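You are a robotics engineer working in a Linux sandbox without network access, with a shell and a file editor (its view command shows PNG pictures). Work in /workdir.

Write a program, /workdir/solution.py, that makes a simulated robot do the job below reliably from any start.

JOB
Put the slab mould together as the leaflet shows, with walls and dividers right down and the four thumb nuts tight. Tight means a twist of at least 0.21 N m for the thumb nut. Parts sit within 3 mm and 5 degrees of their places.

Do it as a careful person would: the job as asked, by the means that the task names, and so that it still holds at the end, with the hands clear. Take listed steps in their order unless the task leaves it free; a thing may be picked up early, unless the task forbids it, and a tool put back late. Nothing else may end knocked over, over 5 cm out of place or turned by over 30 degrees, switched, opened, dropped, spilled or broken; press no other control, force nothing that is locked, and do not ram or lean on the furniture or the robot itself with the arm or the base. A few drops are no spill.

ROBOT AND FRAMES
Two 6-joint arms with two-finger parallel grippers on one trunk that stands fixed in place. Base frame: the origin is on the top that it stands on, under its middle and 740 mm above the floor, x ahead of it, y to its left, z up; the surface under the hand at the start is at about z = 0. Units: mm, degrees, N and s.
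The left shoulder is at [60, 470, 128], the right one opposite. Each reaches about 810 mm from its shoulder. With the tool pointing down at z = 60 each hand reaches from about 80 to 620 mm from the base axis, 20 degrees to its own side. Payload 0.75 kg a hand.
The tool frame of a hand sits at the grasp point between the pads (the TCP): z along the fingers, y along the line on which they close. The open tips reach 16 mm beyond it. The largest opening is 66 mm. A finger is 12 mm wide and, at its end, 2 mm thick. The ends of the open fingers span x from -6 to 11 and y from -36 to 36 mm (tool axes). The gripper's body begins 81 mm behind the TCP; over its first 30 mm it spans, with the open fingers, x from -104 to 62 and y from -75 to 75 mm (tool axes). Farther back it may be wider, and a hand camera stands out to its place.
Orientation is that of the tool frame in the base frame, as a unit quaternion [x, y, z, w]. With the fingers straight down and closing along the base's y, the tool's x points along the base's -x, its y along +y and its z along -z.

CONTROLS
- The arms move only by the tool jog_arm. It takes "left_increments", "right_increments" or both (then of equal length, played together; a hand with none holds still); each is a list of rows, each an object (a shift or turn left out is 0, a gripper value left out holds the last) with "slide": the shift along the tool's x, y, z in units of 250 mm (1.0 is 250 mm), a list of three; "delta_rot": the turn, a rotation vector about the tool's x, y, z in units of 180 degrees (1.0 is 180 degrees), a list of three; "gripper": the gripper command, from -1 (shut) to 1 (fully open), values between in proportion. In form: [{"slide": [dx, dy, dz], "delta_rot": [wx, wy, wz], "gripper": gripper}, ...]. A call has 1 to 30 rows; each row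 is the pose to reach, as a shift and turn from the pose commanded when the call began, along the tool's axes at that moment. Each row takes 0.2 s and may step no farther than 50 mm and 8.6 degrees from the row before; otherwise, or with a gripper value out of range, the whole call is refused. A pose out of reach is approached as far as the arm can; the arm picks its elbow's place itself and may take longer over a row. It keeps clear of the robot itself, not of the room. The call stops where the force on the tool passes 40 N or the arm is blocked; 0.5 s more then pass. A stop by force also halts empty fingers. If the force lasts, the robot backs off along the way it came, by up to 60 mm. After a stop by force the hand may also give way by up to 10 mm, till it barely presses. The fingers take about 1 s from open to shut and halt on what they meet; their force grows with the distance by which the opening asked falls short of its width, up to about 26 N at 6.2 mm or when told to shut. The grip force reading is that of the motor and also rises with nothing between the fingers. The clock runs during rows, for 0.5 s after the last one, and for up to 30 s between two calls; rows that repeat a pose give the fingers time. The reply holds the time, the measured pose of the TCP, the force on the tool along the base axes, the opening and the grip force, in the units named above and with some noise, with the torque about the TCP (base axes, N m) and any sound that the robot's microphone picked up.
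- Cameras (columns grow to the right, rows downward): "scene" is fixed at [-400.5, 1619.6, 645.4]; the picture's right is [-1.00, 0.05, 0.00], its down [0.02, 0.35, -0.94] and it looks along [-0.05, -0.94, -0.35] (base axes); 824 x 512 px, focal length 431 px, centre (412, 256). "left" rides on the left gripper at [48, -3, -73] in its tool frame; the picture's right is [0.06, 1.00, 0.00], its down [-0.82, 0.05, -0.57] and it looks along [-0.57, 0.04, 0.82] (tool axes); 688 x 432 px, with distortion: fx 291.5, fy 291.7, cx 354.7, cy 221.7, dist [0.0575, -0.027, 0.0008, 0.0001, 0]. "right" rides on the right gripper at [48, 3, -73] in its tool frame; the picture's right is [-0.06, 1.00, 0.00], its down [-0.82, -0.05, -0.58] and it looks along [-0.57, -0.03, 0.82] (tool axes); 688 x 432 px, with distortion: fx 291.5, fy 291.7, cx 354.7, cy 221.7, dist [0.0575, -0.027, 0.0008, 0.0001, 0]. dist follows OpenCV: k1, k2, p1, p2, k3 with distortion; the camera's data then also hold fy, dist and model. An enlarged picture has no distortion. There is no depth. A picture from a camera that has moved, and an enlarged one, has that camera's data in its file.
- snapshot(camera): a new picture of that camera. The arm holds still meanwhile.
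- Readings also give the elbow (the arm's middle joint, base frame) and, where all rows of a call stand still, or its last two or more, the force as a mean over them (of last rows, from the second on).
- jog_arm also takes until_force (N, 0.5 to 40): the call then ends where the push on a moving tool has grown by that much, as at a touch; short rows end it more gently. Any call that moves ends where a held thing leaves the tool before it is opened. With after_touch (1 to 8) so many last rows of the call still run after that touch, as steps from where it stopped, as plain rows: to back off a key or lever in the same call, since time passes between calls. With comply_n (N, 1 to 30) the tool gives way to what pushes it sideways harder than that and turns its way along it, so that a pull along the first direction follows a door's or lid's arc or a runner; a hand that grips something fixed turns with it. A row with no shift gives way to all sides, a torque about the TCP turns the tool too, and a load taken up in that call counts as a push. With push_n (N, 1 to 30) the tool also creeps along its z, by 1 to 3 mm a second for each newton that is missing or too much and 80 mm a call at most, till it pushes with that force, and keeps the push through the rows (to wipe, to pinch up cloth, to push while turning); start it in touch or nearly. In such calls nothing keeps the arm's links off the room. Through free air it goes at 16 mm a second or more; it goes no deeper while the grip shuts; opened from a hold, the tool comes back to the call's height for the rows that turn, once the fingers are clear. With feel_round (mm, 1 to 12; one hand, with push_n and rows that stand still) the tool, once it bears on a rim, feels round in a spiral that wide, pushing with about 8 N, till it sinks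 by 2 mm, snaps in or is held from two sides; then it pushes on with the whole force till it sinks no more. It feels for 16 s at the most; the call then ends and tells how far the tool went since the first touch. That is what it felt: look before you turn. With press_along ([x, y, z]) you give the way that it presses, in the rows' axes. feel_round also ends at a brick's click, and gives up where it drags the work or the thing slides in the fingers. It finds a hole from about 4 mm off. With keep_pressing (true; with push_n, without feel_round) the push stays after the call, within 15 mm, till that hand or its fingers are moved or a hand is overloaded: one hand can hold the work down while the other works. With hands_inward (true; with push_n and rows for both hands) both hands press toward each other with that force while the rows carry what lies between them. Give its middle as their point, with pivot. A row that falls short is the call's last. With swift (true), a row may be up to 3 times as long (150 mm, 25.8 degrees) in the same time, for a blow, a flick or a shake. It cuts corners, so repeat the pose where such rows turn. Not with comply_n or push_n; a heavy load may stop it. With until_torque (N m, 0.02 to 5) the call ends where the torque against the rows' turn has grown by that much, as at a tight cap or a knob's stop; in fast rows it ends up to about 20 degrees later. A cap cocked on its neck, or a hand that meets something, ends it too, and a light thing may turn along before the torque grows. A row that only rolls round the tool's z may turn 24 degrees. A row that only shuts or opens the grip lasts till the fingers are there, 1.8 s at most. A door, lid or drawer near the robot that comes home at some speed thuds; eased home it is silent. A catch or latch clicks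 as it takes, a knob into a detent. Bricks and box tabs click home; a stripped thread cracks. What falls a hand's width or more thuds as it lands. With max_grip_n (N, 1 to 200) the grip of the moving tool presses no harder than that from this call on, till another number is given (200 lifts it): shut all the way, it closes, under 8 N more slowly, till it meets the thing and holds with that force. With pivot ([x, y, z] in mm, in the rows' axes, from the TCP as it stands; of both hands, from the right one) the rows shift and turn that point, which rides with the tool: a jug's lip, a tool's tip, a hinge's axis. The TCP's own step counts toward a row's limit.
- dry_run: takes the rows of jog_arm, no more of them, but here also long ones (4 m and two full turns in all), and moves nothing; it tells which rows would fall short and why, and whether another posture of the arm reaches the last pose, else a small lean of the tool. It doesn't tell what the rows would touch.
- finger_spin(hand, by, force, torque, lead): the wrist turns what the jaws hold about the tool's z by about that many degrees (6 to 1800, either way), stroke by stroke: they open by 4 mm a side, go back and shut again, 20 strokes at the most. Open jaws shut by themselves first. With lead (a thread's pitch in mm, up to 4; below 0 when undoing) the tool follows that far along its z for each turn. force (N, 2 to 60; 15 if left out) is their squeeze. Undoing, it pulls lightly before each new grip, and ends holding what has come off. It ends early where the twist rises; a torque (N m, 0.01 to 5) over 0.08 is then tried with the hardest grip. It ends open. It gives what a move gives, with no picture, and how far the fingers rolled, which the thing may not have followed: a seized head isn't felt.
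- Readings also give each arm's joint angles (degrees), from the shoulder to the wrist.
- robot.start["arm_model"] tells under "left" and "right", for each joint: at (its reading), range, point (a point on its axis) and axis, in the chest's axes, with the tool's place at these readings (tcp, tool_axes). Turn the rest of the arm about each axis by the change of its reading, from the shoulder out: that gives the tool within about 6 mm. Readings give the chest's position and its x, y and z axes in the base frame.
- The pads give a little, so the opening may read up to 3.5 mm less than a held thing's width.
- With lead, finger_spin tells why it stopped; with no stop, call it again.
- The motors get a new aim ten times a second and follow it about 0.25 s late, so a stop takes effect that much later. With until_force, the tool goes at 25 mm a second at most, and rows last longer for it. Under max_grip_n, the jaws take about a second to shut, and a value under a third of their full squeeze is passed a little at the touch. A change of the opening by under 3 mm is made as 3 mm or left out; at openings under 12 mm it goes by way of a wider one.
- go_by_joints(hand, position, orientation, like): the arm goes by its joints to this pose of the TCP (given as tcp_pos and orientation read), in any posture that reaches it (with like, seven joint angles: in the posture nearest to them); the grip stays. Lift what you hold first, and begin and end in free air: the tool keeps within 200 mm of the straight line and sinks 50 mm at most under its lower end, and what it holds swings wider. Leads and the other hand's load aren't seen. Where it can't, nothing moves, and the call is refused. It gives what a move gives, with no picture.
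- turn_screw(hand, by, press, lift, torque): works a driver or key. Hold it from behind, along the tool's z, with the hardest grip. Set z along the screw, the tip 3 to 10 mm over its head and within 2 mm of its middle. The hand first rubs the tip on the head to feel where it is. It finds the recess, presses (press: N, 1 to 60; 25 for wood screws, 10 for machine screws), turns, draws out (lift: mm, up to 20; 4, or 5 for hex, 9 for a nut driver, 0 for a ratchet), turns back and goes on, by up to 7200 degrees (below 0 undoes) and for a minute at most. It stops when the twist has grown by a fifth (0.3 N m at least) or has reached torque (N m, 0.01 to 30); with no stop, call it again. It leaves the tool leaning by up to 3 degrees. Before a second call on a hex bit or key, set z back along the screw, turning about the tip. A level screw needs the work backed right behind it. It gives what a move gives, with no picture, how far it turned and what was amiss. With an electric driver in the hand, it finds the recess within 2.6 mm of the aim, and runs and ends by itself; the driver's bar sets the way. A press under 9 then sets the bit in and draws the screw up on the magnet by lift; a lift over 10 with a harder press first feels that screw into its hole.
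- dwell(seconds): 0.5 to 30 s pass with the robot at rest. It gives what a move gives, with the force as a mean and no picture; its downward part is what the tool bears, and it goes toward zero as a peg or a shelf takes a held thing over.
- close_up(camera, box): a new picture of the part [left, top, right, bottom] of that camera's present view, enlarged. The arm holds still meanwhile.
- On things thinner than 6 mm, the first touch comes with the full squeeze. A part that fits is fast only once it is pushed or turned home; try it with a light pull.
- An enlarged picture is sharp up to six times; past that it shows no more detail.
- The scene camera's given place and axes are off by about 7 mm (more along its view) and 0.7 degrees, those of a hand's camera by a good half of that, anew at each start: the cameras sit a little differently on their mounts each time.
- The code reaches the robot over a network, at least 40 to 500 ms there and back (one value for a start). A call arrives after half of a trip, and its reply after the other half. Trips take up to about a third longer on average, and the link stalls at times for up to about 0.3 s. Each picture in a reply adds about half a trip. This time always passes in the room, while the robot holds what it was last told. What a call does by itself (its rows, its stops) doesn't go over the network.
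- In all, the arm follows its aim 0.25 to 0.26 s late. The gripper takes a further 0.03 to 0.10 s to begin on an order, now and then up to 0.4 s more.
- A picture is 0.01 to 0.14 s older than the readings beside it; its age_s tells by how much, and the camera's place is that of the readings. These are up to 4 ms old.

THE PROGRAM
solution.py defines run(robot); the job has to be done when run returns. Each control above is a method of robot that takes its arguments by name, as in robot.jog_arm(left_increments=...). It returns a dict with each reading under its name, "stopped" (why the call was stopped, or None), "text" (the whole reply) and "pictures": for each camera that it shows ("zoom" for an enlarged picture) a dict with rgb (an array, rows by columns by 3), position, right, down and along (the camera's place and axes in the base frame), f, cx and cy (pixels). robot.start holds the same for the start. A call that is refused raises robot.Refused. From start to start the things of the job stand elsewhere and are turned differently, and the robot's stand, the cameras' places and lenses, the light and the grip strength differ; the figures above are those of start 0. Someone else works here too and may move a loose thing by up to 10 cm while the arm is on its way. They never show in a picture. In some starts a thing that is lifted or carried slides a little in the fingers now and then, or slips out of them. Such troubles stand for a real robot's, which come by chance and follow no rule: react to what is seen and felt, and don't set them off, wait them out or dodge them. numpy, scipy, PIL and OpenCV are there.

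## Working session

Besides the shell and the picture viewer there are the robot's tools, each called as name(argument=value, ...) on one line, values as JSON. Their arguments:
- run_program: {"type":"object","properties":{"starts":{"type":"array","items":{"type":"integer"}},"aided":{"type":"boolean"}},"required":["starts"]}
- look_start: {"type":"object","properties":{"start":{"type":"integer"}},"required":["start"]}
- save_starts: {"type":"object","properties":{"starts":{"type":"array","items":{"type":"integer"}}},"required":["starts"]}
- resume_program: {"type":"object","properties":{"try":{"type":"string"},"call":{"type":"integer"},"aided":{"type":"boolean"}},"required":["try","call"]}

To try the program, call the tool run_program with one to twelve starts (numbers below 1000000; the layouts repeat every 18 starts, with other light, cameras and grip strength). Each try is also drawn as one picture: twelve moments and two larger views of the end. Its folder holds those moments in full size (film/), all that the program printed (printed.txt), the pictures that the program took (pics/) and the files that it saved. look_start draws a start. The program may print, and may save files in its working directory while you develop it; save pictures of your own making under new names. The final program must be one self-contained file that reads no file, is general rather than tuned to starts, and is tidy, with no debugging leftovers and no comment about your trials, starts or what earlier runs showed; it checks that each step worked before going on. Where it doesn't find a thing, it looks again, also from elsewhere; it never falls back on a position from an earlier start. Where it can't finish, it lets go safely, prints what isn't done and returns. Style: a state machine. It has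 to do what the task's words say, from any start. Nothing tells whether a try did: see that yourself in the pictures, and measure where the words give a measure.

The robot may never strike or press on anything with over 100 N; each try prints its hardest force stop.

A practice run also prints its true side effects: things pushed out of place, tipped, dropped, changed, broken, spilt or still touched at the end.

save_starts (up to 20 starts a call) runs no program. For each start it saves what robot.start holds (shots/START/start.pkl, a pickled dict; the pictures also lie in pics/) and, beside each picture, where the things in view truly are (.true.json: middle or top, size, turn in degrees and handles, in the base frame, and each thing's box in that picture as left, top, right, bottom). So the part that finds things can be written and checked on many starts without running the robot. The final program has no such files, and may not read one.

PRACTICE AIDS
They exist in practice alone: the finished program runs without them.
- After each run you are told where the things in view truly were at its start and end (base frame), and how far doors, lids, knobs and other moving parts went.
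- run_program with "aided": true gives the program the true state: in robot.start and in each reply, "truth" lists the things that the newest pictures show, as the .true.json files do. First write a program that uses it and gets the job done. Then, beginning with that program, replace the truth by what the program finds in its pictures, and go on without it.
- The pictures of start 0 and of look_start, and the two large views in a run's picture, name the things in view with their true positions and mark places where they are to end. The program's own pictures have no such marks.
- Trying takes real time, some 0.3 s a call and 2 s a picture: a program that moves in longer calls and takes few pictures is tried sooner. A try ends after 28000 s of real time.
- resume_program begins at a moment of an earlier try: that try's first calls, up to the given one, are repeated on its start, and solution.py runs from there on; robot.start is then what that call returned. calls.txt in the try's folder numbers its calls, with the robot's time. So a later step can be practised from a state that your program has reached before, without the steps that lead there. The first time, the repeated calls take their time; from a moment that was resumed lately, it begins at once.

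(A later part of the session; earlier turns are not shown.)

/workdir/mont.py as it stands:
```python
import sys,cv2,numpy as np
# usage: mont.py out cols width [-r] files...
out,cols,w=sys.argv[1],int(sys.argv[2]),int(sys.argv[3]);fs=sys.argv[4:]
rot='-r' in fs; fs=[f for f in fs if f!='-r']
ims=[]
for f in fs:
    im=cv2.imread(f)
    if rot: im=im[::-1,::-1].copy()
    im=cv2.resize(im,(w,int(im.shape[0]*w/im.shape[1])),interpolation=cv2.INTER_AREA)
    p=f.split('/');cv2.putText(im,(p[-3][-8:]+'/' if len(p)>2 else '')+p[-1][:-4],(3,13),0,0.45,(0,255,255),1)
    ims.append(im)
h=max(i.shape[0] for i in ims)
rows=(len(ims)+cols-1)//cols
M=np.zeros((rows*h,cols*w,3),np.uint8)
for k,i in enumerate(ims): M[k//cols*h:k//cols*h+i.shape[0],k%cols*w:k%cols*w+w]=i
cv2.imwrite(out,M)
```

```bash
cd /workdir && cat src/g_cell.py src/h_mould.py
```

```text
# ---------------------------------------------------------------------------- the first look round

SHARED_GROUND = np.array([270.0, 15.0, 0.0])


def survey_base(room, arm, base, sightings):
    """Looks at the base from three sides, and calibrates the arm's camera and joints by it."""
    middle, own = SHARED_GROUND + FLOOR * Z, []
    for yaw, elevation, distance in ((-65, 58, 370), (-25, 66, 300), (-110, 56, 310), (-70, 42, 320), (-45, 50, 380)):
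        room.face(arm, middle, arm.sign * yaw, elevation, distance, off_axis=16)
        own.append(Sighting(arm, arm.look(), base))
        if len(own) in (1, 3):
            arm.eye = arm.nominal_eye
            calibrate_eye(arm, [sighting.view for sighting in own])
        if not any(sighting.support > CONFIRMED for sighting in sightings + own):
            views = [sighting.reckoned() for sighting in own]
            base.pose = best_place(views, [base_probe()], SHARED_GROUND, 170, range(0, 180, 5))
        middle = apply(base.pose, Z * FLOOR)
        own[-1].match(12, 4, 60)
        calibrate(sightings + own)
        if len(own) >= 3:
            for sighting in own:
                sighting.match(4, 1, 24)
            if sum(sighting.support > CONFIRMED for sighting in own) >= 3:
                return own
    raise Trouble(f"the {arm.side} hand does not see the base")


def survey_leaflet(sightings, base):
    """The pose of the leaflet, which stands behind the base in the pictures of it."""
    views = [sighting.reckoned() for sighting in sightings if sighting.body is base]
    coarse = best_place(views, [leaflet_probe()], base.pose[:2, 3] + (250, 0), 130, range(-12, 13, 4))
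    leaflet = Body(coarse, LEAFLET)
    fit = Fit(views, [leaflet], {leaflet: standing(coarse, 9, 3)}).run(24)
    return flattened(leaflet.pose) if fit.support(leaflet, least=40) > 0.5 else coarse


def survey_stand(room, arm):
    """Finds the stand on the arm's side; gives its sightings."""
    ground, facing = SHARED_GROUND + (30, 300 * arm.sign, 0), 90 + 90 * arm.sign
    middle, stand, own = ground + 40 * Z, stand_body(np.eye(4)), []
    for yaw, elevation, distance in ((10, 75, 350), (100, 58, 290), (50, 66, 260), (-50, 66, 280), (150, 60, 320)):
        room.face(arm, middle, arm.sign * yaw, elevation, distance, off_axis=16)
        own.append(Sighting(arm, arm.look(), stand))
        views = [sighting.reckoned() for sighting in own]
        stand.pose = closest_place(views, STAND_PROBES, flat_pose(*ground, facing), 190)
        middle = apply(stand.pose, (0, 10, 40))
        if len(own) >= 3:
            for sighting in own:
                sighting.match(8, 2, 40)
            if sum(sighting.support > CONFIRMED for sighting in own) >= 2:
                return own
    raise Trouble(f"the {arm.side} hand does not see its stand")


def survey(room):
    """Calibrates both arms and finds the leaflet; gives the pose of the base and of each arm's stand."""
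    base, stands, sightings = Body(np.eye(4), BASE), {}, []
    for arm in room.arms:
        room.travel(arm, arm.park, FULL_OPENING)
    for arm in room.arms:
        sightings += survey_base(room, arm, base, sightings)
        room.leaflet = survey_leaflet(sightings, base)
        sightings += survey_stand(room, arm)
        stands[arm] = sightings[-1].body
        calibrate(sightings)
    for sighting in sightings:
        sighting.match(2, 0.5, 14)
    calibrate(sightings)
    room.leaflet = survey_leaflet(sightings, base)
    return base.pose, {arm: stand.pose for arm, stand in stands.items()}


def search_for(room, arm, body, probes):
    """Looks round, from several sides, for a thing that somebody has moved."""
    old, views = body.pose, []
    for yaw, elevation, distance in ((-50, 68, 360), (-100, 58, 340), (0, 62, 340), (60, 64, 320)):
        room.face(arm, old[:3, 3] + 30 * Z, arm.sign * yaw, elevation, distance, off_axis=16)
        views.append(arm.look())
        body.pose = closest_place(views, probes, old, 140)
        fit = Fit(views, [body], {body: standing(body.pose, 6, 2)}).run(24)
        if fit.support(body, least=60) > CONFIRMED:
            return flattened(body.pose)
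    body.pose = old
    raise Trouble("a thing that was moved cannot be found")


class Stand:
    """A stand and the plates that are still in it."""

    def __init__(self, frame):
        self.body, self.dropped = stand_body(frame), None

    def pose_of(self, shape):
        return self.body.pose @ dict(self.body.parts)[shape]

    def holds(self, shape):
        return shape in dict(self.body.parts)

    def give(self, shape):
        self.body.parts = [part for part in self.body.parts if part[0] is not shape]

    def take_back(self, shape):
        self.body.parts = [part for part in stand_body(None).parts if part[0] is shape or self.holds(part[0])]
        self.dropped = shape

    def match(self, view, shape, frame, shift, turn, reach):
        """The (support, pose) of a plate that is fitted to a view, within these deviations from a pose."""
        plate, rest = Body(frame, shape), Body(self.body.pose)
        rest.parts = [part for part in self.body.parts if part[0] is not shape]
        fit = Fit([view], [plate], {plate: spread_of(frame, shift, turn, axes=frame[:3, :3])}, [rest]).run(reach)
        return fit.support(plate, least=25), plate.pose

    def match_askew(self, view, shape):
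        """The best match for a plate that has dropped back: it may lean, or have one end on top of a block."""
        foot, matches = pose(-Z * shape.size[2] / 2), []
        for along, (lean, swing) in itertools.product((0, 9, -9), ((0, 0), (8, 0), (-8, 0), (0, 8), (0, -8))):
            frame = self.pose_of(shape) @ foot @ pose((along, 0, abs(swing)), rot((lean, swing, 0))) @ inv(foot)
            matches.append(self.match(view, shape, frame, (4, 3, 1.5), (3, 1.5, 1.5), 30))
        return max(matches, key=first)

    def locate(self, view, shape, slack):
        """The pose of a plate as this view shows it."""
        body, old = self.body, self.body.pose
        if shape is self.dropped:
            support, frame = self.match_askew(view, shape)
        else:
            reach = np.clip(view.span(self.pose_of(shape)[:3, 3], slack), 12, 70)
            Fit([view], [body], {body: standing(old, slack / 3, slack / 8)}).run(reach)
            support, frame = self.match(view, shape, self.pose_of(shape), (1.5, 0.5, 0.3), (0.5, 0.2, 0.3), 12)
        if support < CONFIRMED - 0.1:
            body.pose = old
            raise Lost(f"the {shape.name} is not where it was")
        body.pose = flattened(body.pose)
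        return frame

    def search(self, room, arm):
        probes = [probe for shape, probe in zip((LONG_DIVIDER, SHORT_DIVIDER), STAND_PROBES) if self.holds(shape)]
        self.body.pose = search_for(room, arm, self.body, probes)


# ---------------------------------------------------------------------------- the mould

@dataclass(eq=False)
class Slot:
    """A part's place in the mould's frame; entries are the levels at which its foot meets something."""
    shape: Shape
    pose: np.ndarray
    entries: tuple
    half_span: float

    def ends(self, frame=None):
        """The two points of the part's foot that have to find their grooves or studs."""
        foot = [(s * self.half_span, 0, -self.shape.size[2] / 2) for s in (-1, 1)]
        return apply(self.pose if frame is None else frame, foot)


def slot_pair(shape, x, y, yaw, entries, half_span):
    height = FLOOR + shape.size[2] / 2
    return [Slot(shape, flat_pose(s * x, s * y, height, yaw + 90 - 90 * s), entries, half_span) for s in (1, -1)]


PLATE_STEPS = (slot_pair(SIDE_WALL, 0, 75.7, 180, (STUD_TOP,), 119.4),
               slot_pair(END_WALL, 103.7, 0, 90, (WALL_TOP,), 71),
               slot_pair(LONG_DIVIDER, 0, 23, 0, (WALL_TOP,), 101),
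               slot_pair(SHORT_DIVIDER, 33, 0, 90, (STUD_TOP, WALL_TOP), 71))
NUT_SLOTS = [Slot(NUT, pose((x, y, WALL_TOP + 9)), (STUD_TOP,), 0) for x, y, _ in STUDS]
HALF_TURN = flat_pose(0, 0, 0, 180)


class MouldMoved(Lost):
    """The mould is not where it was."""


class Mould:
    """The base and the parts on it; their poses are kept in the base's own frame."""

    def __init__(self, frame):
        self.pose, self.base, self.parts = frame, Body(np.eye(4), BASE), {}

    @property
    def bodies(self):
        return [self.base, *self.parts.values()]

    def target(self, slot):
        """Where a part has to go, given how the walls that take it really stand."""
        ends = slot.ends()
        for end in ends:
            for other, body in self.parts.items():
                local = apply(inv(other.pose), end + 45 * Z)
                if other.shape in (SIDE_WALL, END_WALL) and other is not slot and all(abs(local) < other.shape.size / 2):
                    end[:2] = apply(body.pose, local)[:2]
        if not slot.half_span:
            return slot.pose
        return flat_pose(*ends.mean(axis=0)[:2], slot.pose[2, 3], heading(ends[1] - ends[0]))

    def register(self, view, blockers=(), slack=9.0):
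        """Takes a view into the mould's frame by the mould's edges; the mould's own pose follows."""
        reckoned, best = view.pose, (0, None)
        for reach in (slack, 3 * slack):
            view.pose = inv(self.pose) @ reckoned
            spread = spread_of(view.pose, (reach / 3, reach / 3, 1), (0.3, 0.3, reach / 9), about=np.zeros(3))
            fit = Fit([view], self.bodies, {view: spread + spread_of(view.pose, 1, 0.2)}, blockers)
            fit.run(min(view.span(np.zeros(3), reach), 70))
            best = max(best, (fit.support(*self.bodies, least=40), view.pose), key=first)
            if best[0] > 0.8:
                break
        if best[0] < CONFIRMED - 0.1:
            view.pose = reckoned
            raise MouldMoved("the mould is not where it was")
        view.pose = best[1]
        seen = reckoned @ inv(view.pose)
        if norm(difference(seen, self.pose)[[0, 1, 5]] * (1, 1, 2.5)) > 5:
            self.pose = flattened(seen)

    def relocate(self, view, blockers=()):
        """Registers a view, and takes the mould's pose as the arm that took the view sees it."""
        reckoned = view.pose
        self.register(view, blockers)
        self.pose = flattened(reckoned @ inv(view.pose))

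    def sight(self, room, arm, point):
        """Relocates the mould by a look at it near one of its points."""
        target = apply(self.pose, point * (0.7, 0.7, 0) + 40 * Z)
        room.face(arm, target, heading(target - arm.links.shoulder), 62, 270, off_axis=17)
        self.relocate(arm.look())

    def drag(self, room, arm, stud, shift):
        """Draws the bare base over the table by a stud."""
        self.sight(room, arm, stud)
        pinch = apply(self.pose, stud - 40 * Z)
        hands = [pose(pinch - axes @ PINCH, axes) for axes in (hand_axes(heading(shift) + s) for s in (90, -90))]
        hand = min(hands, key=lambda frame: arm.links.strain(frame) + max(20 - room.gap(arm.links.balls(frame)), 0))
        room.travel(arm, hand, 40)
        try:
            arm.grip(0)
            if not 2 < arm.opening < 9:
                raise MouldMoved("the stud is not between the fingers")
            arm.line(pose(shift + 4 * unit(shift)) @ hand, step=5, free=False)
            arm.relax()
        finally:
            arm.grip(40)
        self.pose = dragged(self.pose, stud, (arm.pose - hand)[:3, 3] * (1, 1, 0))
        self.sight(room, arm, stud)

    def search(self, room, arm):
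        whole = Body(self.pose)
        whole.parts = [(body.parts[0][0], body.pose) for body in self.bodies]
        self.pose = search_for(room, arm, whole, [base_probe()])

    def measure(self, views, part, spread, reach, blockers=()):
        """Fits a part to views that are in the mould's frame; gives the share of its edges they confirm."""
        others = [body for body in self.bodies if body is not part]
        expected = part.pose
        reach = min(max(view.span(expected[:3, 3], reach) for view in views), 80)
        Fit(views, [part], {part: spread}, [*others, *blockers]).run(max(reach, 8))
        free = {view: spread_of(view.pose, 1.5, 0.3) for view in views}
        free.update({body: spread_of(body.pose, (0.3, 0.3, 0.03), (0.1, 0.1, 0.15)) for body in others[1:]})
        seats = {body: body.seat for body in others[1:]}
        fit = Fit(views, [*others, part], {**free, part: spread}, blockers, {**seats, part: expected})
        return fit.refine((2.0, 1.5, 1.0)).support(part)

    def add(self, slot, part):
        """Takes a part as seated, as near to its measured pose as the play of its fit allows."""
        yaw = heading(part.pose[:3, 0])
        if slot.half_span:
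            yaw += 0.7 * wrap(heading(slot.pose[:3, 0]) - yaw, 180)
        shift = np.clip(part.pose[:2, 3] - slot.pose[:2, 3], -1, 1) / 2
        part.pose = part.seat = flat_pose(*slot.pose[:2, 3] + shift, slot.pose[2, 3], yaw)
        self.parts[slot] = part


def watch_poses(room, holder, mould, slot, hands):
    """Two poses, well apart, from which the other hand sees a slot past the holder's hand."""
    watcher = holder.partner
    others = np.vstack([holder.balls(hand) for hand in hands])
    entry = slot.entries[0]
    marks = [(x + dx, y + dy, z) for x, y, _ in slot.ends() for dx in (-14, 14) for dy in (-14, 14)
             for z in (entry - 45, entry - 10, entry + 5, entry + 30)]
    marks = apply(mould.pose, marks)
    blockers = [holder.blocker(hand) for hand in hands]
    distances = (270, 320, 370) if slot.half_span else (210, 280)
    middle, choices = marks.mean(axis=0), []
    for yaw, elevation in itertools.product(range(0, 360, 15), (32, 42, 52)):
        options = []
        for off_axis in (13, 21):
            for strain, frame in room.viewpoints(watcher, middle, yaw, elevation, distances, off_axis, others):
                lens = watcher.lens_at(frame)
                seen = lens.shows(lens.project(marks), 8) & ~hidden(marks, lens.pose[:3, 3], blockers)
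                sight = middle - lens.pose[:3, 3]
                cost = 0.3 * strain + 14 * (1 - seen.mean()) + norm(sight) / 130 + (frame[0, 3] < 60)
                options.append((cost, sight, watcher.links.joints(frame), frame))
        choices += sorted(options, key=first)[:1]
    reachable = (choice for choice in sorted(choices, key=first) if room.way(watcher, watcher.park, choice[3], others))
    choices = list(itertools.islice(reachable, 24))
    if not choices:
        raise Trouble(f"the {watcher.side} hand has no place to watch from")

    def pair_cost(pair):
        costs, sights, joints, _ = zip(*pair)
        return sum(costs) + (max(65 - angle_between(*sights), 0) / 15) ** 2 + abs(joints[0] - joints[1]).max() / 150

    pairs = sorted(itertools.combinations_with_replacement(choices, 2), key=pair_cost)
    for (*_, near), (*_, far) in pairs[:40]:
        way = room.way(watcher, near, far, others)
        if way and len(way) < 30 and room.way(watcher, far, near, others):
            return [near, far]
    return [choices[0][3]] * 2


def plate_grips(shape):
    """The ways to pinch a plate at its upper edge, each with its cost; light ones also off their middle."""
    aside = {END_WALL: 42, LONG_DIVIDER: 14, SHORT_DIVIDER: 46}.get(shape, 0)
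    for yaw, pitch, x in itertools.product((0, 180), (0, 10, -10, 20, -18, 32, 42), {0, aside, -aside}):
        axes = hand_axes(yaw, pitch)
        pinch = turn_z(yaw) @ (x + pitch / 10, 0, shape.size[2] / 2 - (13 if pitch < 25 else 9))
        yield (pitch / 14) ** 2 + abs(x) / 8 + 5 * (pitch > 40), inv(pose(pinch - axes @ PINCH, axes))


def reach_cost(room, arm, frame, load):
    """How hard it is for an arm to hold a load at this pose of the load, and high above it."""
    hand = frame @ inv(load.grip)
    cost = arm.links.strain(hand)
    if np.isfinite(cost):
        cost += arm.links.strain(room.aloft(arm, hand, load))
        cost += max(15 - room.gap(arm.links.balls(hand)), 0) ** 2 / 10
    return cost


def plan_plate(room, arm, source, slot, mould, turns=None):
    """The cheapest (cost, load, turn of the plate in its slot) for taking a plate from source to slot."""
    plans = [(np.inf, None, None)]
    turns = turns or [np.eye(4)] + [HALF_TURN] * (slot.shape in (LONG_DIVIDER, SHORT_DIVIDER))
    for cost, grip in plate_grips(slot.shape):
        load = Load(slot.shape, grip)
        cost += reach_cost(room, arm, source, load)
        for turn in turns:
            plans.append((cost + reach_cost(room, arm, mould.pose @ slot.pose @ turn, load), load, turn))
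    return min(plans, key=first)


def pinch_plate(arm, shape, plate, grip):
    """Brings the fingers down on both sides of an upright plate and shuts them."""
    hand, opening = plate @ inv(grip), shape.size[1] + 20
    arm.line(raised(hand, 28), step=5, opening=opening)
    if arm.line(hand, step=5, free=False, until_force=TOUCH):
        arm.grip(0)
    if not arm.holds(shape):
        arm.grip(opening)
        raise Lost(f"the {shape.name} is not between the fingers")
    arm.load = Load(shape, inv(arm.pose) @ plate, arm.pose)


def stud_cost(arm, stud):
    """Grows slowly with a point's distance from the shoulder, and fast toward the end of the arm's reach."""
    distance = norm(stud[:2] - arm.links.shoulder[:2])
    return max(distance - 535, 0) ** 2 / 100 + distance / 5000


def awkwardness(room, frame):
    """How badly the base lies for the arms: about 0 if its studs and slots are easy to reach."""
    studs = apply(frame, STUDS)
    left, right = (np.array([stud_cost(arm, stud) for stud in studs]) for arm in room.arms)
    cost = right.sum() + np.sort(left - right)[:2].sum()
    for arm, pair in itertools.product(room.arms, PLATE_STEPS[2:]):
        cost += 2 * min(stud_cost(arm, apply(frame @ slot.pose, X * lean)) for slot in pair for lean in (90, -90))
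    return cost + np.sum(np.maximum(150 - norm(studs[:, :2], axis=1), 0) ** 2) / 200


def dragged(frame, stud, shift):
    """Where the base comes to lie when it is dragged by one stud."""
    for _ in range(4):
        lever = frame[:3, :3] @ (stud * (1, 1, 0))
        turn = np.cross(lever, shift / 4) / (lever @ lever + 90 ** 2)
        frame = nudged(frame, np.r_[shift / 4 - np.cross(turn, lever), turn / DEG])
    return frame


def plan_drag(room, frame, origin, obstacles):
    """The (arm, stud, shift) that brings the base best within reach, or None if it lies well enough."""
    best = (awkwardness(room, frame) - 2.5, None)
    outline = np.array([(x, y, 0) for x in np.linspace(-140, 140, 9) for y in np.linspace(-95, 95, 7)])

    def crowding(place):
        points = apply(place, outline)
        gaps = [norm(points[:, :2], axis=1) - 66]
        gaps += [norm(np.maximum(abs(apply(inv(at), points)[:, :2]) - half, 0), axis=1) for at, half in obstacles]
        return np.array([gap.min() for gap in gaps])

    least_gaps = np.minimum(crowding(frame) - 1, 15)
    for stud, length, way in itertools.product(STUDS, (15, 25, 35, 45, 55), range(0, 360, 20)):
        shift = turn_z(way) @ X * length
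        after, start = dragged(frame, stud, shift), apply(frame, stud)
        moved = difference(after, origin)
        cost = awkwardness(room, after) + length / 30
        if cost < best[0] and norm(moved[:3]) < 39 and abs(moved[5]) < 18 and np.all(crowding(after) >= least_gaps):
            arm = min(room.arms, key=lambda arm: norm(start[:2] - arm.links.shoulder[:2]))
            if stud_cost(arm, start) + stud_cost(arm, start + shift) < 2 and norm(start[:2]) > 110:
                best = (cost, (arm, stud, shift))
    return best[1]
```

```bash
cd /workdir && sed -n 128,345p runs/025_start1012/log.txt | grep -v "truth" | cut -c1-170 | head -150
```

```text
 589 TROUBLE Slipped('injected') ['pick_plate:2283', 'rise:2548']
 589 == pick_plate right short divider call 368
 591  askew 15.1 3.5 0.5 -7.2 -0.2 -0.2 [('-1 1 -0', 8)]
 594  askew -0.0 4.2 0.1 -6.8 -0.2 0.1 [('15 -0 -0', 8)]
 602 == carry right short divider call 376
 612  obs1 s0.98 -14.5 -0.8 105.9 | -14.5 -1.8 106.9 Fz -5 su -15.2 0.1 -0.4 -2.0 -1.6
 612 == insert_plate right short divider call 379
 621  obs2 s0.95 -0.5 2.2 89.5 | -0.5 2.0 88.7 Fz -1 su 0.1 0.9 1.0 0.7 1.0
 625  steer -0.18 -0.02 -0.00 -0.12 h 7.1 in 2
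 628  obs1 s0.94 0.2 0.1 75.2 | 0.2 -0.3 76.0 Fz 2 su 0.1 -0.4 -0.2 0.2 0.4
 630  obs1 s0.72 -1.9 -0.6 67.9 | -1.9 -0.4 65.0 Fz 2 su -1.6 -0.5 -0.3 3.2 1.0
 632  wiggle 1.5
 636  obs1 s0.83 -1.6 -0.5 60.9 | -1.7 0.0 62.8 Fz 4 su 0.6 -0.2 -0.5 -2.6 -0.1
 637  obs1 s0.84 0.4 -0.9 55.4 | 0.4 -0.2 56.0 Fz 0 su 0.1 0.2 0.1 0.0 0.2
 640  obs1 s0.80 0.3 -0.6 23.5 | 0.3 -0.6 26.7 Fz 16 su 1.8 -0.1 0.0 -2.9 1.5
 642  obs1 s0.88 0.2 -0.5 24.2 | 0.2 -0.3 26.7 Fz 9 su 1.4 0.0 -0.1 -2.3 1.5
 644  wiggle 1.0
 648  obs1 s0.87 -0.1 -1.1 24.7 | -0.1 -0.8 26.9 Fz 7 su 1.0 -0.1 0.0 -2.1 1.5
 650  wiggle 1.0
 654  obs1 s0.91 -0.4 -0.7 23.9 | -0.5 -0.3 27.3 Fz 14 su 2.5 -0.3 -0.1 -3.9 2.0
 665  obs2 s0.94 1.9 1.1 90.6 | 1.9 1.6 90.0 Fz -4 su 0.9 0.3 0.5 -0.4 -0.0
 669  steer 0.16 -0.36 -0.00 0.15 h 8.6 in 2
 672  obs1 s0.97 0.4 -0.2 74.5 | 0.4 -0.3 73.8 Fz 4 su 0.1 0.5 -0.1 0.3 -0.5
 674  obs1 s0.94 0.4 -1.0 64.5 | 0.3 -1.1 62.9 Fz 5 su 0.1 -0.2 -0.5 0.1 -0.3
 676  obs1 s0.93 -0.3 -1.4 60.5 | -0.3 -1.4 60.1 Fz 8 su 0.2 -1.0 -0.5 -0.5 0.2
 677  wiggle 1.5
 681  obs1 s0.93 -0.2 -1.9 51.9 | -0.2 -1.5 51.6 Fz 2 su -0.0 0.3 0.3 -0.2 0.1
 684  obs1 s0.87 -0.3 -2.2 26.6 | -0.3 -1.7 27.0 Fz 18 su 0.5 -0.5 -0.3 -0.9 0.7
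 686  obs1 s0.88 -0.2 -2.3 26.5 | -0.2 -1.7 27.1 Fz 21 su 1.0 -0.6 -0.2 -1.8 0.9
 687  wiggle 1.0
 691  obs1 s0.89 0.2 -2.1 24.8 | 0.2 -1.7 26.6 Fz 17 su 1.5 0.1 0.4 -2.4 1.4
 693  wiggle 1.0
 697  obs1 s0.91 0.7 -1.8 23.2 | 0.7 -1.8 26.5 Fz 18 su 2.4 0.1 0.2 -3.8 2.2
 709  obs2 s0.95 -1.2 3.5 92.9 | -1.2 2.1 90.3 Fz -3 su -0.0 3.0 1.2 1.5 1.5
 715  steer -0.14 0.44 0.00 0.12 h 7.8 in 4
 718  obs1 s0.89 0.6 -0.6 75.5 | 0.6 0.6 76.1 Fz -1 su -0.1 -0.2 0.2 0.5 0.8
 720  obs1 s0.85 -0.2 -0.2 64.5 | -0.2 -0.2 63.9 Fz 4 su -0.1 -0.1 0.0 -0.3 -0.4
 722  obs1 s0.82 0.3 0.3 58.7 | 0.3 0.0 58.2 Fz 5 su 0.3 -0.1 -0.0 0.3 0.3
 724  obs1 s0.93 -0.9 0.3 29.3 | -0.9 0.0 29.3 Fz 20 su 0.7 -0.2 0.0 -1.0 0.9
 726  obs1 s0.94 -1.1 0.2 29.4 | -1.1 0.2 29.4 Fz 22 su 1.0 -0.1 0.1 -1.8 1.3
 728  wiggle 1.0
 732  obs1 s0.91 0.7 -0.1 25.4 | 0.7 -0.5 27.5 Fz 15 su 1.8 0.2 -0.0 -3.0 1.4
 734  wiggle 1.0
 738  obs1 s0.93 -0.3 -0.1 25.6 | -0.3 0.3 27.8 Fz 20 su 1.8 -0.2 -0.1 -3.3 2.2
 738 TROUBLE Trouble('the short divider does not go in') ['insert_plate:2301']
 738 == carry right short divider call 459
 748  obs1 s0.91 1.3 0.6 109.3 | 1.2 0.3 110.8 Fz 2 su 0.9 -0.1 0.1 -0.5 0.5
 748 == insert_plate right short divider call 463
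 757  obs2 s0.95 -1.4 1.7 93.2 | -1.5 0.4 90.0 Fz -2 su -0.4 1.6 0.5 0.9 0.3
 765  steer 0.08 0.05 0.00 -0.05 h 9.4 in 5
 768  obs1 s0.93 -0.3 0.8 78.7 | -0.3 0.9 77.8 Fz -1 su 0.1 -0.4 -0.3 0.1 0.3
 771  obs1 s0.90 0.6 0.4 64.5 | 0.6 -0.3 63.4 Fz 4 su 0.1 -0.1 0.0 -0.1 -0.0
 772  obs1 s0.87 0.8 0.7 58.0 | 0.8 0.4 57.0 Fz 6 su -0.2 -0.1 -0.1 0.1 -0.2
 775  obs1 s0.92 -0.8 0.7 29.8 | -0.8 0.3 29.8 Fz 18 su 0.6 -0.1 -0.1 -0.6 1.5
 777  obs1 s0.92 -0.8 0.7 29.7 | -0.8 -0.1 30.0 Fz 22 su 1.3 -0.1 0.1 -2.2 1.4
 779  wiggle 1.0
 783  obs1 s0.95 -0.5 0.6 28.9 | -0.5 -0.1 30.1 Fz 15 su 1.9 -0.0 0.0 -3.1 2.0
 785  wiggle 1.0
 789  obs1 s0.95 -0.3 0.7 28.5 | -0.3 -0.0 30.6 Fz 20 su 2.4 -0.1 0.1 -3.8 2.5
 800  obs2 s0.95 0.4 0.6 92.5 | 0.4 0.5 89.8 Fz -1 su -0.2 -0.7 -0.2 0.5 0.5
 807  steer 0.20 0.07 0.00 0.33 h 10.1 in 4
 810  obs1 s0.92 0.3 0.8 76.4 | 0.3 0.2 76.0 Fz 4 su 0.1 0.3 -0.0 -0.3 -0.7
 812  obs1 s0.92 0.1 0.4 63.9 | 0.1 -0.6 63.6 Fz 4 su 0.2 -0.3 -0.3 0.4 0.2
 814  obs1 s0.94 -0.2 0.2 57.1 | -0.2 -0.3 56.8 Fz 5 su 0.0 -0.3 -0.2 0.1 0.1
 816  obs1 s0.91 -0.5 0.5 30.6 | -0.5 -0.4 30.0 Fz 19 su 1.0 -0.3 0.3 -1.5 0.4
 818  obs1 s0.91 -0.4 0.1 30.5 | -0.4 -0.5 30.2 Fz 25 su 1.0 -0.3 -0.0 -1.5 1.0
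 820  wiggle 1.0
 824  obs1 s0.90 -0.3 0.3 30.3 | -0.3 -0.7 30.3 Fz 21 su 1.2 -0.2 0.0 -1.7 1.3
 827  wiggle 1.0
 831  obs1 s0.92 -0.1 0.2 29.8 | -0.1 -0.6 30.5 Fz 21 su 1.5 -0.2 0.0 -2.2 1.6
 842  obs2 s0.96 -0.7 0.5 93.7 | -0.7 0.1 92.4 Fz -2 su -0.4 1.9 1.0 0.6 1.5
 842  steer 0.16 -0.01 0.00 0.23 h 11.0 in 0
 846  obs1 s0.93 -1.0 -0.9 75.7 | -1.0 -1.0 75.5 Fz 4 su -0.3 -0.2 -0.4 0.2 -0.0
 848  obs1 s0.94 -1.1 -0.0 67.0 | -1.1 0.3 66.0 Fz 8 su 0.0 -0.4 0.3 0.3 0.0
 850  wiggle 1.5
 854  obs1 s0.89 -1.2 -1.0 63.5 | -1.2 -1.0 59.7 Fz 1 su -1.5 0.6 0.4 2.7 -1.3
 855  obs1 s0.79 -1.1 -1.3 59.3 | -1.1 -1.1 58.4 Fz -2 su -0.3 -0.7 -0.3 0.9 0.6
 859  STOP right stopped in row 9 (right hand): the force on the tool changed by as much as was asked; the commanded pose now lies on the row's line, as far along as the 
 859  obs1 s0.95 1.3 -0.1 29.6 | 1.2 -1.0 32.2 Fz -3 su 1.4 0.1 -0.3 -2.8 0.5
 860  obs1 s0.96 -1.3 -0.4 32.2 | -1.3 -0.3 32.0 Fz 14 su 0.4 0.3 0.5 -0.1 0.8
 863  wiggle 1.0
 867  obs1 s0.99 0.2 -1.2 30.6 | 0.2 -1.5 32.2 Fz 8 su 0.3 0.3 0.0 -0.5 1.0
 869  wiggle 1.0
 873  obs1 s0.99 0.4 -1.5 31.2 | 0.4 -1.3 32.6 Fz 12 su 0.4 0.1 0.3 -1.2 0.8
 873 TROUBLE Trouble('the short divider does not go in') ['insert_plate:2301']
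 873 == carry right short divider call 541
 884  obs1 s0.96 1.9 -0.5 104.2 | 1.9 -0.8 103.5 Fz 2 su -0.0 0.1 -0.1 0.5 -1.9
 884 == insert_plate right short divider call 546
 893  obs2 s0.96 -0.0 1.6 83.3 | -0.0 1.1 83.0 Fz -1 su -0.4 0.7 0.0 -0.1 -0.4
 902  obs2 s0.96 2.0 1.6 87.4 | 2.0 1.3 86.8 Fz -1 su 0.1 0.0 -0.1 0.3 0.4
 912  obs2 s0.96 -0.3 0.4 92.0 | -0.3 1.4 90.5 Fz -0 su -0.2 0.3 0.1 0.1 0.2
 918  steer 0.02 -0.31 -0.00 0.35 h 9.2 in 4
 921  obs1 s0.93 -0.1 -1.3 72.7 | -0.1 -1.5 73.5 Fz -1 su -0.3 0.0 -0.1 0.4 0.3
 923  obs1 s0.74 -0.1 -0.6 59.3 | -0.1 -0.7 59.1 Fz 4 su -0.8 -0.8 -0.8 1.3 0.1
 924  obs1 s0.89 0.4 -1.2 51.1 | 0.4 -0.6 53.5 Fz 4 su 0.3 0.5 0.3 -1.5 -0.5
 927  STOP right stopped in row 7 (right hand): the force on the tool changed by as much as was asked; the commanded pose now lies on the row's line, as far along as the 
 927  obs1 s0.95 -0.4 0.7 30.1 | -0.4 -0.4 31.6 Fz -1 su 2.2 0.1 0.3 -2.3 1.3
 929  STOP right stopped in row 4 (right hand): the force on the tool changed by as much as was asked; the commanded pose now lies on the row's line, as far along as the 
 929  obs1 s0.94 0.2 1.3 29.5 | 0.2 -0.1 32.1 Fz 1 su 2.7 -0.3 -0.4 -3.9 2.4
 931  STOP right stopped in row 4 (right hand): the force on the tool changed by as much as was asked; the commanded pose now lies on the row's line, as far along as the 
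 931  wiggle 1.0
 935  obs1 s0.86 -0.1 -1.9 45.5 | -0.2 2.5 47.8 Fz 1 su 28.1 -8.9 -0.9 -15.4 10.0
 939  STOP right stopped in row 7 (right hand): the force on the tool changed by as much as was asked; the commanded pose now lies on the row's line, as far along as the 
 939  wiggle 1.0
 943  obs1 s0.91 1.8 -0.3 51.0 | 0.9 1.2 67.2 Fz -4 su 34.9 -10.3 -2.7 -29.8 21.6
 954  obs2 s0.94 -1.9 5.1 111.0 | -2.1 -0.3 103.8 Fz 0 su 4.4 0.1 -0.1 -8.9 7.7
 964  obs2 s0.95 -4.0 -4.1 105.9 | -4.6 -4.4 92.8 Fz 1 su 0.5 -1.5 -0.8 -0.4 -0.3
 973  obs2 s0.96 4.3 2.2 91.8 | 4.2 -0.7 86.6 Fz 1 su 0.1 0.5 -0.6 -0.5 -0.3
 973 TROUBLE Refused('row 1 steps farther than a row can; nothing moved') ['insert_plate:2298', 'aim:1665', 'steer:2450', 'steer:785', 'play:711', 'g:2413', 'call:67', '_
 973 == carry right short divider call 597
 978  obs1 s0.95 1.7 -0.7 99.6 | 1.7 -0.4 101.9 Fz 1 su -0.2 -0.2 0.2 -0.6 -0.4
 978 == insert_plate right short divider call 602
 985  obs2 s0.95 2.2 -0.9 85.2 | 2.2 -1.2 85.6 Fz -2 su 1.0 -1.0 -1.0 -0.3 0.1
 992  obs2 s0.95 -0.8 -1.0 89.1 | -0.9 0.2 87.3 Fz -0 su -0.1 0.3 0.3 -0.0 -0.3
1008  steer 1.45 2.30 0.00 -0.02 h 3.7 in 10
1011  obs1 s0.94 0.5 -2.3 73.3 | 0.5 -1.1 72.6 Fz 4 su -0.0 -0.1 -0.2 1.0 -0.6
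1013  obs1 s0.95 1.0 -1.3 60.4 | 1.0 -0.3 60.5 Fz 3 su -0.2 -0.5 -0.4 -0.7 -0.5
1014  obs1 s0.95 1.5 -1.7 51.3 | 1.5 -0.1 53.2 Fz 3 su 0.2 -0.3 -0.1 0.3 0.3
1017  STOP right stopped in row 7 (right hand): the force on the tool changed by as much as was asked; the commanded pose now lies on the row's line, as far along as the 
1017  obs1 s0.98 -0.3 -1.8 39.8 | -0.3 -0.9 40.5 Fz -1 su 2.1 0.3 -0.1 -3.3 2.1
1019  STOP right stopped in row 4 (right hand): the force on the tool changed by as much as was asked; the commanded pose now lies on the row's line, as far along as the 
1019  obs1 s0.98 0.3 -1.3 39.5 | 0.2 -0.4 42.7 Fz -3 su 5.0 0.2 0.2 -5.5 4.5
1021  STOP right stopped in row 5 (right hand): the force on the tool changed by as much as was asked; the commanded pose now lies on the row's line, as far along as the 
1021  wiggle 1.0
1025  obs1 s0.97 -4.5 0.1 104.7 | -5.4 2.1 88.7 Fz 0 su 8.9 0.4 -0.1 -20.4 11.1
1027  STOP right stopped in row 4 (right hand): the force on the tool changed by as much as was asked; the commanded pose now lies on the row's line, as far along as the 
1027  wiggle 1.0
1029  STOP right None 226 24 171 ['right hand out of reach, approached as far as the arm can: row 6 (row 6: joint 6 at its end (1 is at the shoulder); short by 3.0 mm and
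1029  obs1 s0.92 4.3 -9.9 157.8 | -5.6 -0.1 106.7 Fz -5 su 3.7 -3.1 -2.8 0.7 0.3
1038  obs2 s0.94 -2.1 3.4 94.2 | -2.2 3.2 91.9 Fz -2 su -1.7 3.5 3.1 0.7 0.6
1044  obs2 s0.97 0.7 -1.8 92.0 | 0.7 -0.9 89.7 Fz -2 su -0.2 -0.1 -0.1 0.7 0.9
1058  steer -0.21 0.04 -0.00 0.01 h -3.4 in 9
1061  obs1 s0.91 0.3 -0.6 77.4 | 0.3 -0.2 77.0 Fz 6 su 0.3 -0.0 0.1 -0.2 -0.1
1063  obs1 s0.95 -0.7 -0.0 67.4 | -0.7 0.5 66.7 Fz 5 su 0.2 -0.1 0.1 0.1 -0.0
1064  wiggle 1.5
1068  obs1 s0.95 0.3 -1.8 60.9 | 0.3 -0.9 60.8 Fz 2 su -0.2 -0.0 0.0 -0.3 -0.6
1070  obs1 s0.93 -0.3 -1.7 57.9 | -0.3 -0.8 57.6 Fz 6 su 0.2 0.1 0.2 -0.0 0.0
1072  STOP right stopped in row 7 (right hand): the force on the tool changed by as much as was asked; the commanded pose now lies on the row's line, as far along as the 
1072  obs1 s0.98 0.7 -0.8 47.0 | 0.5 0.2 54.0 Fz -3 su 5.0 0.1 -0.4 -7.5 6.5
1074  STOP right stopped in row 3 (right hand): the force on the tool changed by as much as was asked; the commanded pose now lies on the row's line, as far along as the 
1074  obs1 s0.94 1.1 -2.3 52.4 | 1.1 0.4 54.6 Fz -2 su 0.8 0.1 0.1 -0.5 0.7
1076  STOP right stopped in row 3 (right hand): the force on the tool changed by as much as was asked; the commanded pose now lies on the row's line, as far along as the 
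1076  wiggle 1.0
1080  obs1 s0.96 3.1 -6.4 109.6 | -3.0 0.0 68.9 Fz 2 su -1.1 0.2 0.9 11.6 -6.6
1083  STOP right stopped in row 8 (right hand): the force on the tool changed by as much as was asked; the commanded pose now lies on the row's line, as far along as the 
1083  wiggle 1.0
1087  obs1 s0.96 9.4 -5.1 119.9 | -1.0 0.3 66.9 Fz -0 su -0.1 -0.4 -0.4 -1.0 0.6
1096  obs2 s0.95 -2.9 4.6 113.5 | -4.1 4.4 94.8 Fz 4 su -1.2 1.9 0.4 0.6 -0.4
1103  obs2 s0.96 0.5 1.3 100.4 | 0.2 2.4 91.3 Fz 2 su 0.0 -0.4 -0.1 0.0 -0.2
1109  obs2 s0.98 0.5 6.1 98.4 | 0.4 5.3 92.7 Fz 1 su -0.5 0.9 1.0 0.6 0.6
```

```bash
cd /workdir && for s in 3006 3013; do echo "#### $s"; grep -v "  truth" runs/025_start$s/log.txt | cut -c1-200 | tail -52; done; ls runs/025_start3006 | head -80 | tr '\n' ' '
```

```text
#### 3006
 120  wiggle 1.5
 125  obs1 s0.97 0.5 -0.3 65.7 | 0.5 -0.0 65.5 Fz -3 su -0.2 0.8 -0.0 0.7 0.1
 128  obs1 s0.96 -0.3 -0.2 20.2 | -0.3 -0.1 20.3 Fz 10 su -0.0 -1.1 -0.3 -0.5 -0.3
 132 == check_plate left side wall call 74
 137  obs2 s0.94 -0.2 -0.5 20.0 | -0.2 -0.5 20.2 Fz -5 su -0.2 -0.5 -0.5 0.0 0.2
 137 == choose left side wall call 77
 137 == pick_plate right side wall call 77
 137 KICK stand
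 141 TROUBLE Lost('the side wall is not where it was') ['pick_plate:2569', 'pick_plate:2278', '_locate:2445', 'locate:1291']
 141 == find_stand right side wall call 79
 143 == pick_plate right side wall call 81
 156  STOP right stopped in row 6 (right hand): the held thing left the tool; the commanded pose is now the measured one 334 -262 113 []
 156 TROUBLE Slipped('a part slipped out of the fingers') ['pick_plate:2569', 'pick_plate:2283', 'rise:1100', 'line:751', 'follow:732', 'play:717']
 156 == pick_plate right side wall call 91
 159  askew -0.5 -0.0 -0.2 0.1 0.3 -0.5 [('-1 0 0', 0)]
 163  askew -0.3 -2.2 0.5 -3.7 0.1 -0.6 [('-1 3 -0', 0)]
 170 == carry right side wall call 101
 178  obs1 s0.96 -0.6 -2.3 105.9 | -0.6 -0.1 104.8 Fz -6 su 0.4 -0.5 1.4 -0.8 -1.1
 178 == insert_plate right side wall call 104
 184  obs2 s0.97 1.4 -0.7 83.7 | 1.4 -0.3 85.9 Fz -3 su -0.2 -1.0 0.2 -0.2 0.4
 190  obs2 s0.97 1.2 0.3 86.5 | 1.2 0.6 88.4 Fz -0 su 0.1 0.1 0.0 -0.0 -0.2
 195  obs2 s0.97 2.1 0.5 86.3 | 2.1 0.8 89.0 Fz -2 su 0.0 0.6 0.6 0.3 0.1
 210  steer -0.06 0.38 -0.00 0.80 h 5.2 in 10
 213  obs1 s0.96 -0.1 -1.3 70.7 | -0.1 -0.1 70.5 Fz -2 su -0.3 -0.5 -0.4 0.3 0.3
 214  obs1 s0.95 0.1 -0.7 64.8 | 0.1 0.4 65.0 Fz -1 su -0.0 -0.0 0.1 -0.2 -0.9
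 218  obs1 s0.94 0.5 0.5 19.8 | 0.5 0.3 20.1 Fz 13 su -0.2 0.2 -0.3 -0.1 0.2
 222 == check_plate right side wall call 138
 226  obs2 s0.94 0.6 0.7 19.9 | 0.6 -0.1 20.0 Fz -6 su 0.6 0.7 -0.1 -0.1 0.0
 226 == choose right side wall call 141
 226 == pick_plate left end wall call 141
 242 == carry left end wall call 150
 247  STOP left stopped in row 5 (left hand): the held thing left the tool; the commanded pose is now the measured one 368 313 177 []
 247 TROUBLE Slipped('a part slipped out of the fingers') ['carry:2293', 'bring:2564', 'bring:1654', 'travel:1117', 'follow:732', 'play:717']
 247 == pick_plate left end wall call 153
 250 TROUBLE Lost('the end wall is not where it was') ['pick_plate:2569', 'pick_plate:2278', '_locate:2445', 'locate:1291']
 250 == find_stand left end wall call 156
 266 TROUBLE Trouble('a thing that was moved cannot be found') ['find_stand:2213', 'search:1297', 'search_for:1243']
 266 == find_stand left end wall call 164
 284 TROUBLE Trouble('a thing that was moved cannot be found') ['find_stand:2213', 'search:1297', 'search_for:1243']
 284 == find_stand left end wall call 172
 301 TROUBLE Trouble('a thing that was moved cannot be found') ['find_stand:2213', 'search:1297', 'search_for:1243']
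 301 == find_stand left end wall call 180
 319 TROUBLE Trouble('a thing that was moved cannot be found') ['find_stand:2213', 'search:1297', 'search_for:1243']
 319 == find_stand left end wall call 188
 336 TROUBLE Trouble('a thing that was moved cannot be found') ['find_stand:2213', 'search:1297', 'search_for:1243']
 336 == find_stand left end wall call 196
 354 TROUBLE Trouble('a thing that was moved cannot be found') ['find_stand:2213', 'search:1297', 'search_for:1243']
 354 == find_stand left end wall call 204
 372 TROUBLE Trouble('a thing that was moved cannot be found') ['find_stand:2213', 'search:1297', 'search_for:1243']
 372 == give_up left end wall call 212
 375 == finish left end wall call 214
 382 END {'wiggle': 1} cpu 27
#### 3013
 185 TROUBLE Lost('the side wall is not where it was') ['pick_plate:2569', 'pick_plate:2278', '_locate:2445', 'locate:1291']
 185 == find_stand right side wall call 87
 188 == pick_plate right side wall call 89
 204 == carry right side wall call 98
 211  obs1 s0.96 -0.7 1.1 105.7 | -0.7 2.9 104.0 Fz -7 su 1.0 -0.7 1.1 -0.3 -1.4
 211 == insert_plate right side wall call 101
 219  obs2 s0.97 0.1 -0.6 86.3 | 0.1 -0.3 88.4 Fz -4 su -0.8 -0.4 -1.3 0.2 -0.3
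 227  obs2 s0.97 0.3 -0.4 89.1 | 0.3 0.1 91.8 Fz -2 su 0.2 -0.6 -0.4 0.5 0.6
 233  steer 0.00 -0.28 -0.00 -0.23 h 8.7 in 3
 237  obs1 s0.96 -1.0 0.0 76.2 | -1.0 0.2 76.5 Fz 3 su -0.4 -0.1 0.3 0.0 -0.2
 239  obs1 s0.97 -0.7 -0.1 68.8 | -0.7 0.6 69.2 Fz 5 su -0.2 -0.1 0.1 -0.2 -0.3
 243  obs1 s0.93 -0.4 -0.6 20.1 | -0.4 0.1 20.7 Fz 6 su -0.3 -0.3 0.0 -0.2 0.1
 247 == check_plate right side wall call 123
 252  obs2 s0.93 -0.4 0.5 19.9 | -0.4 0.5 19.9 Fz -6 su -0.4 0.5 0.5 -0.1 -0.1
 252 == choose right side wall call 126
 252 == pick_plate left end wall call 126
 271 == carry left end wall call 135
 278  obs1 s0.92 -0.6 -2.0 102.9 | -0.7 0.1 105.7 Fz -6 su -1.7 -2.0 -0.2 -2.9 -1.9
 278 == insert_plate left end wall call 138
 289  obs2 s0.95 -0.2 0.9 72.6 | -0.2 -0.2 71.9 Fz -1 su 0.6 1.2 0.4 0.3 0.4
 300  obs2 s0.93 -0.0 -0.8 76.4 | -0.1 -0.5 75.5 Fz -1 su -0.5 -0.4 -0.3 1.3 1.0
 308  steer 0.41 -0.22 0.00 -0.15 h 8.3 in 4
 312  obs1 s0.94 0.1 -0.5 60.4 | 0.1 -0.2 60.5 Fz 1 su 0.0 -0.2 -0.0 -0.1 -0.4
 314  obs1 s0.91 0.1 -0.8 55.5 | 0.1 -0.4 56.0 Fz 2 su -0.0 -0.0 0.0 -0.2 -0.5
 317  obs1 s0.93 0.1 -0.6 19.9 | 0.1 0.5 20.8 Fz 5 su 0.9 -0.1 0.6 -1.0 0.2
 321 == check_plate left end wall call 161
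 328  obs2 s0.93 0.1 -0.6 19.3 | 0.1 0.5 19.7 Fz -4 su 0.1 -0.6 0.5 -0.7 -0.3
 328 == choose left end wall call 164
 328 == pick_plate right end wall call 164
 346 == carry right end wall call 173
 346 KICK mould
 354 TROUBLE MouldMoved('the mould is not where it was') ['carry:2293', 'bring:2564', 'bring:1655', '_observe:2429', 'observe:1640', 'locate:1624', 'vs:2426', 'views:1611', '_register:2438', 'register
 354 == find_mould right end wall call 176
 382 TROUBLE Trouble('a thing that was moved cannot be found') ['find_mould:2207', 'search:1407', 'search_for:1243']
 382 == find_mould right end wall call 187
 406 TROUBLE Trouble('a thing that was moved cannot be found') ['find_mould:2207', 'search:1407', 'search_for:1243']
 406 == find_mould right end wall call 197
 429 TROUBLE Trouble('a thing that was moved cannot be found') ['find_mould:2207', 'search:1407', 'search_for:1243']
 429 == find_mould right end wall call 207
 452 TROUBLE Trouble('a thing that was moved cannot be found') ['find_mould:2207', 'search:1407', 'search_for:1243']
 452 == find_mould right end wall call 217
 476 TROUBLE Trouble('a thing that was moved cannot be found') ['find_mould:2207', 'search:1407', 'search_for:1243']
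 476 == find_mould right end wall call 227
 499 TROUBLE Trouble('a thing that was moved cannot be found') ['find_mould:2207', 'search:1407', 'search_for:1243']
 499 == find_mould right end wall call 237
 523 TROUBLE Trouble('a thing that was moved cannot be found') ['find_mould:2207', 'search:1407', 'search_for:1243']
 523 == find_mould right end wall call 247
 546 TROUBLE Trouble('a thing that was moved cannot be found') ['find_mould:2207', 'search:1407', 'search_for:1243']
 546 == give_up right end wall call 257
 564  steer 0.54 0.02 0.00 0.05 h 9.4 in 4
 570 == finish right end wall call 267
 583 END {} cpu 27
001_59_stand.jpg 002_62_stand.jpg 003_77_regfail.jpg 004_92_o.jpg 005_101_o.jpg 006_101_o.jpg 007_118_o.jpg 008_119_o.jpg 009_125_o.jpg 010_128_o.jpg 011_137_o.jpg 012_137_o.jpg 013_141_standfail.jpg 014_145_stand.jpg 015_148_stand.jpg 016_156_slip.jpg 017_159_stand.jpg 018_163_stand.jpg 019_178_o.jpg 020_184_o.jpg 021_184_o.jpg 022_190_o.jpg 023_190_o.jpg 024_195_o.jpg 025_195_o.jpg 026_213_o.jpg 027_214_o.jpg 028_218_o.jpg 029_226_o.jpg 030_226_o.jpg 031_232_stand.jpg 032_234_stand.jpg 033_247_slip.jpg 034_250_standfail.jpg calls.txt film.png log.txt printed.txt solution.py state_141.pkl state_28.pkl state_77.pkl 
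```

```bash
cd /workdir && grep -H "left the tool" runs/*/log.txt | cut -c1-200; grep -H "no longer between" runs/*/log.txt | cut -c1-160; echo; grep -A1 "Slipped('a part" runs/025_start3006/log.txt | grep truth | cut -c1-700; python3 mont.py v/a.png 2 700 runs/025_start3006/033_247_slip.jpg runs/025_start3006/034_250_standfail.jpg $(ls runs/025_start3013/*regfail.jpg | tail -1) $(ls runs/025_start1010/*_480_stand.jpg)
```

```text
runs/016_start0/log.txt:1277  STOP left stopped in row 3 (left hand): the held thing left the tool; the commanded pose is now the measured one 154 8 89 []
runs/018_start3/log.txt: 158  STOP right stopped in row 8 (right hand): the held thing left the tool; the commanded pose is now the measured one 276 -268 149 []
runs/020_start124/log.txt: 198  STOP left stopped in row 7 (left hand): the held thing left the tool; the commanded pose is now the measured one 266 301 135 []
runs/024_start2016/log.txt:  67  STOP left stopped in row 8 (left hand): the held thing left the tool; the commanded pose is now the measured one 334 421 138 []
runs/025_start2016/log.txt:  68  STOP left stopped in row 6 (left hand): the held thing left the tool; the commanded pose is now the measured one 335 418 112 []
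runs/025_start3006/log.txt: 156  STOP right stopped in row 6 (right hand): the held thing left the tool; the commanded pose is now the measured one 334 -262 113 []
runs/025_start3006/log.txt: 247  STOP left stopped in row 5 (left hand): the held thing left the tool; the commanded pose is now the measured one 368 313 177 []

 156   truth [('mould', '304 51 41', 0), ('side ', '322 125 45', 0), ('end w', '326 368 37', 0), ('long ', '321 324 43', 0), ('short', '317 285 43', 0), ('side ', '330 -262 37', 0), ('end w', '330 -211 37', 0), ('long ', '330 -167 43', 0), ('short', '330 -127 43', 0), ('thumb', '226 464 9', 180), ('thumb', '296 -316 21', 0), ('thumb', '413 456 14', 90), ('thumb', '360 -330 21', 0), ('plate', '330 -218 13', 0), ('face ', '311 -507 20', None), ('plate', '326 375 13', 0)]
 247   truth [('mould', '304 51 41', 0), ('side ', '322 125 45', 0), ('end w', '351 373 32', 90), ('long ', '321 321 43', 8), ('short', '317 285 43', 0), ('side ', '287 -22 45', 0), ('end w', '330 -212 37', 0), ('long ', '330 -168 43', 0), ('short', '330 -128 43', 0), ('thumb', '226 464 9', 180), ('thumb', '296 -317 21', 0), ('thumb', '413 456 14', 90), ('thumb', '360 -331 21', 0), ('plate', '326 375 13', 0), ('plate', '330 -219 13', 0)]
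```

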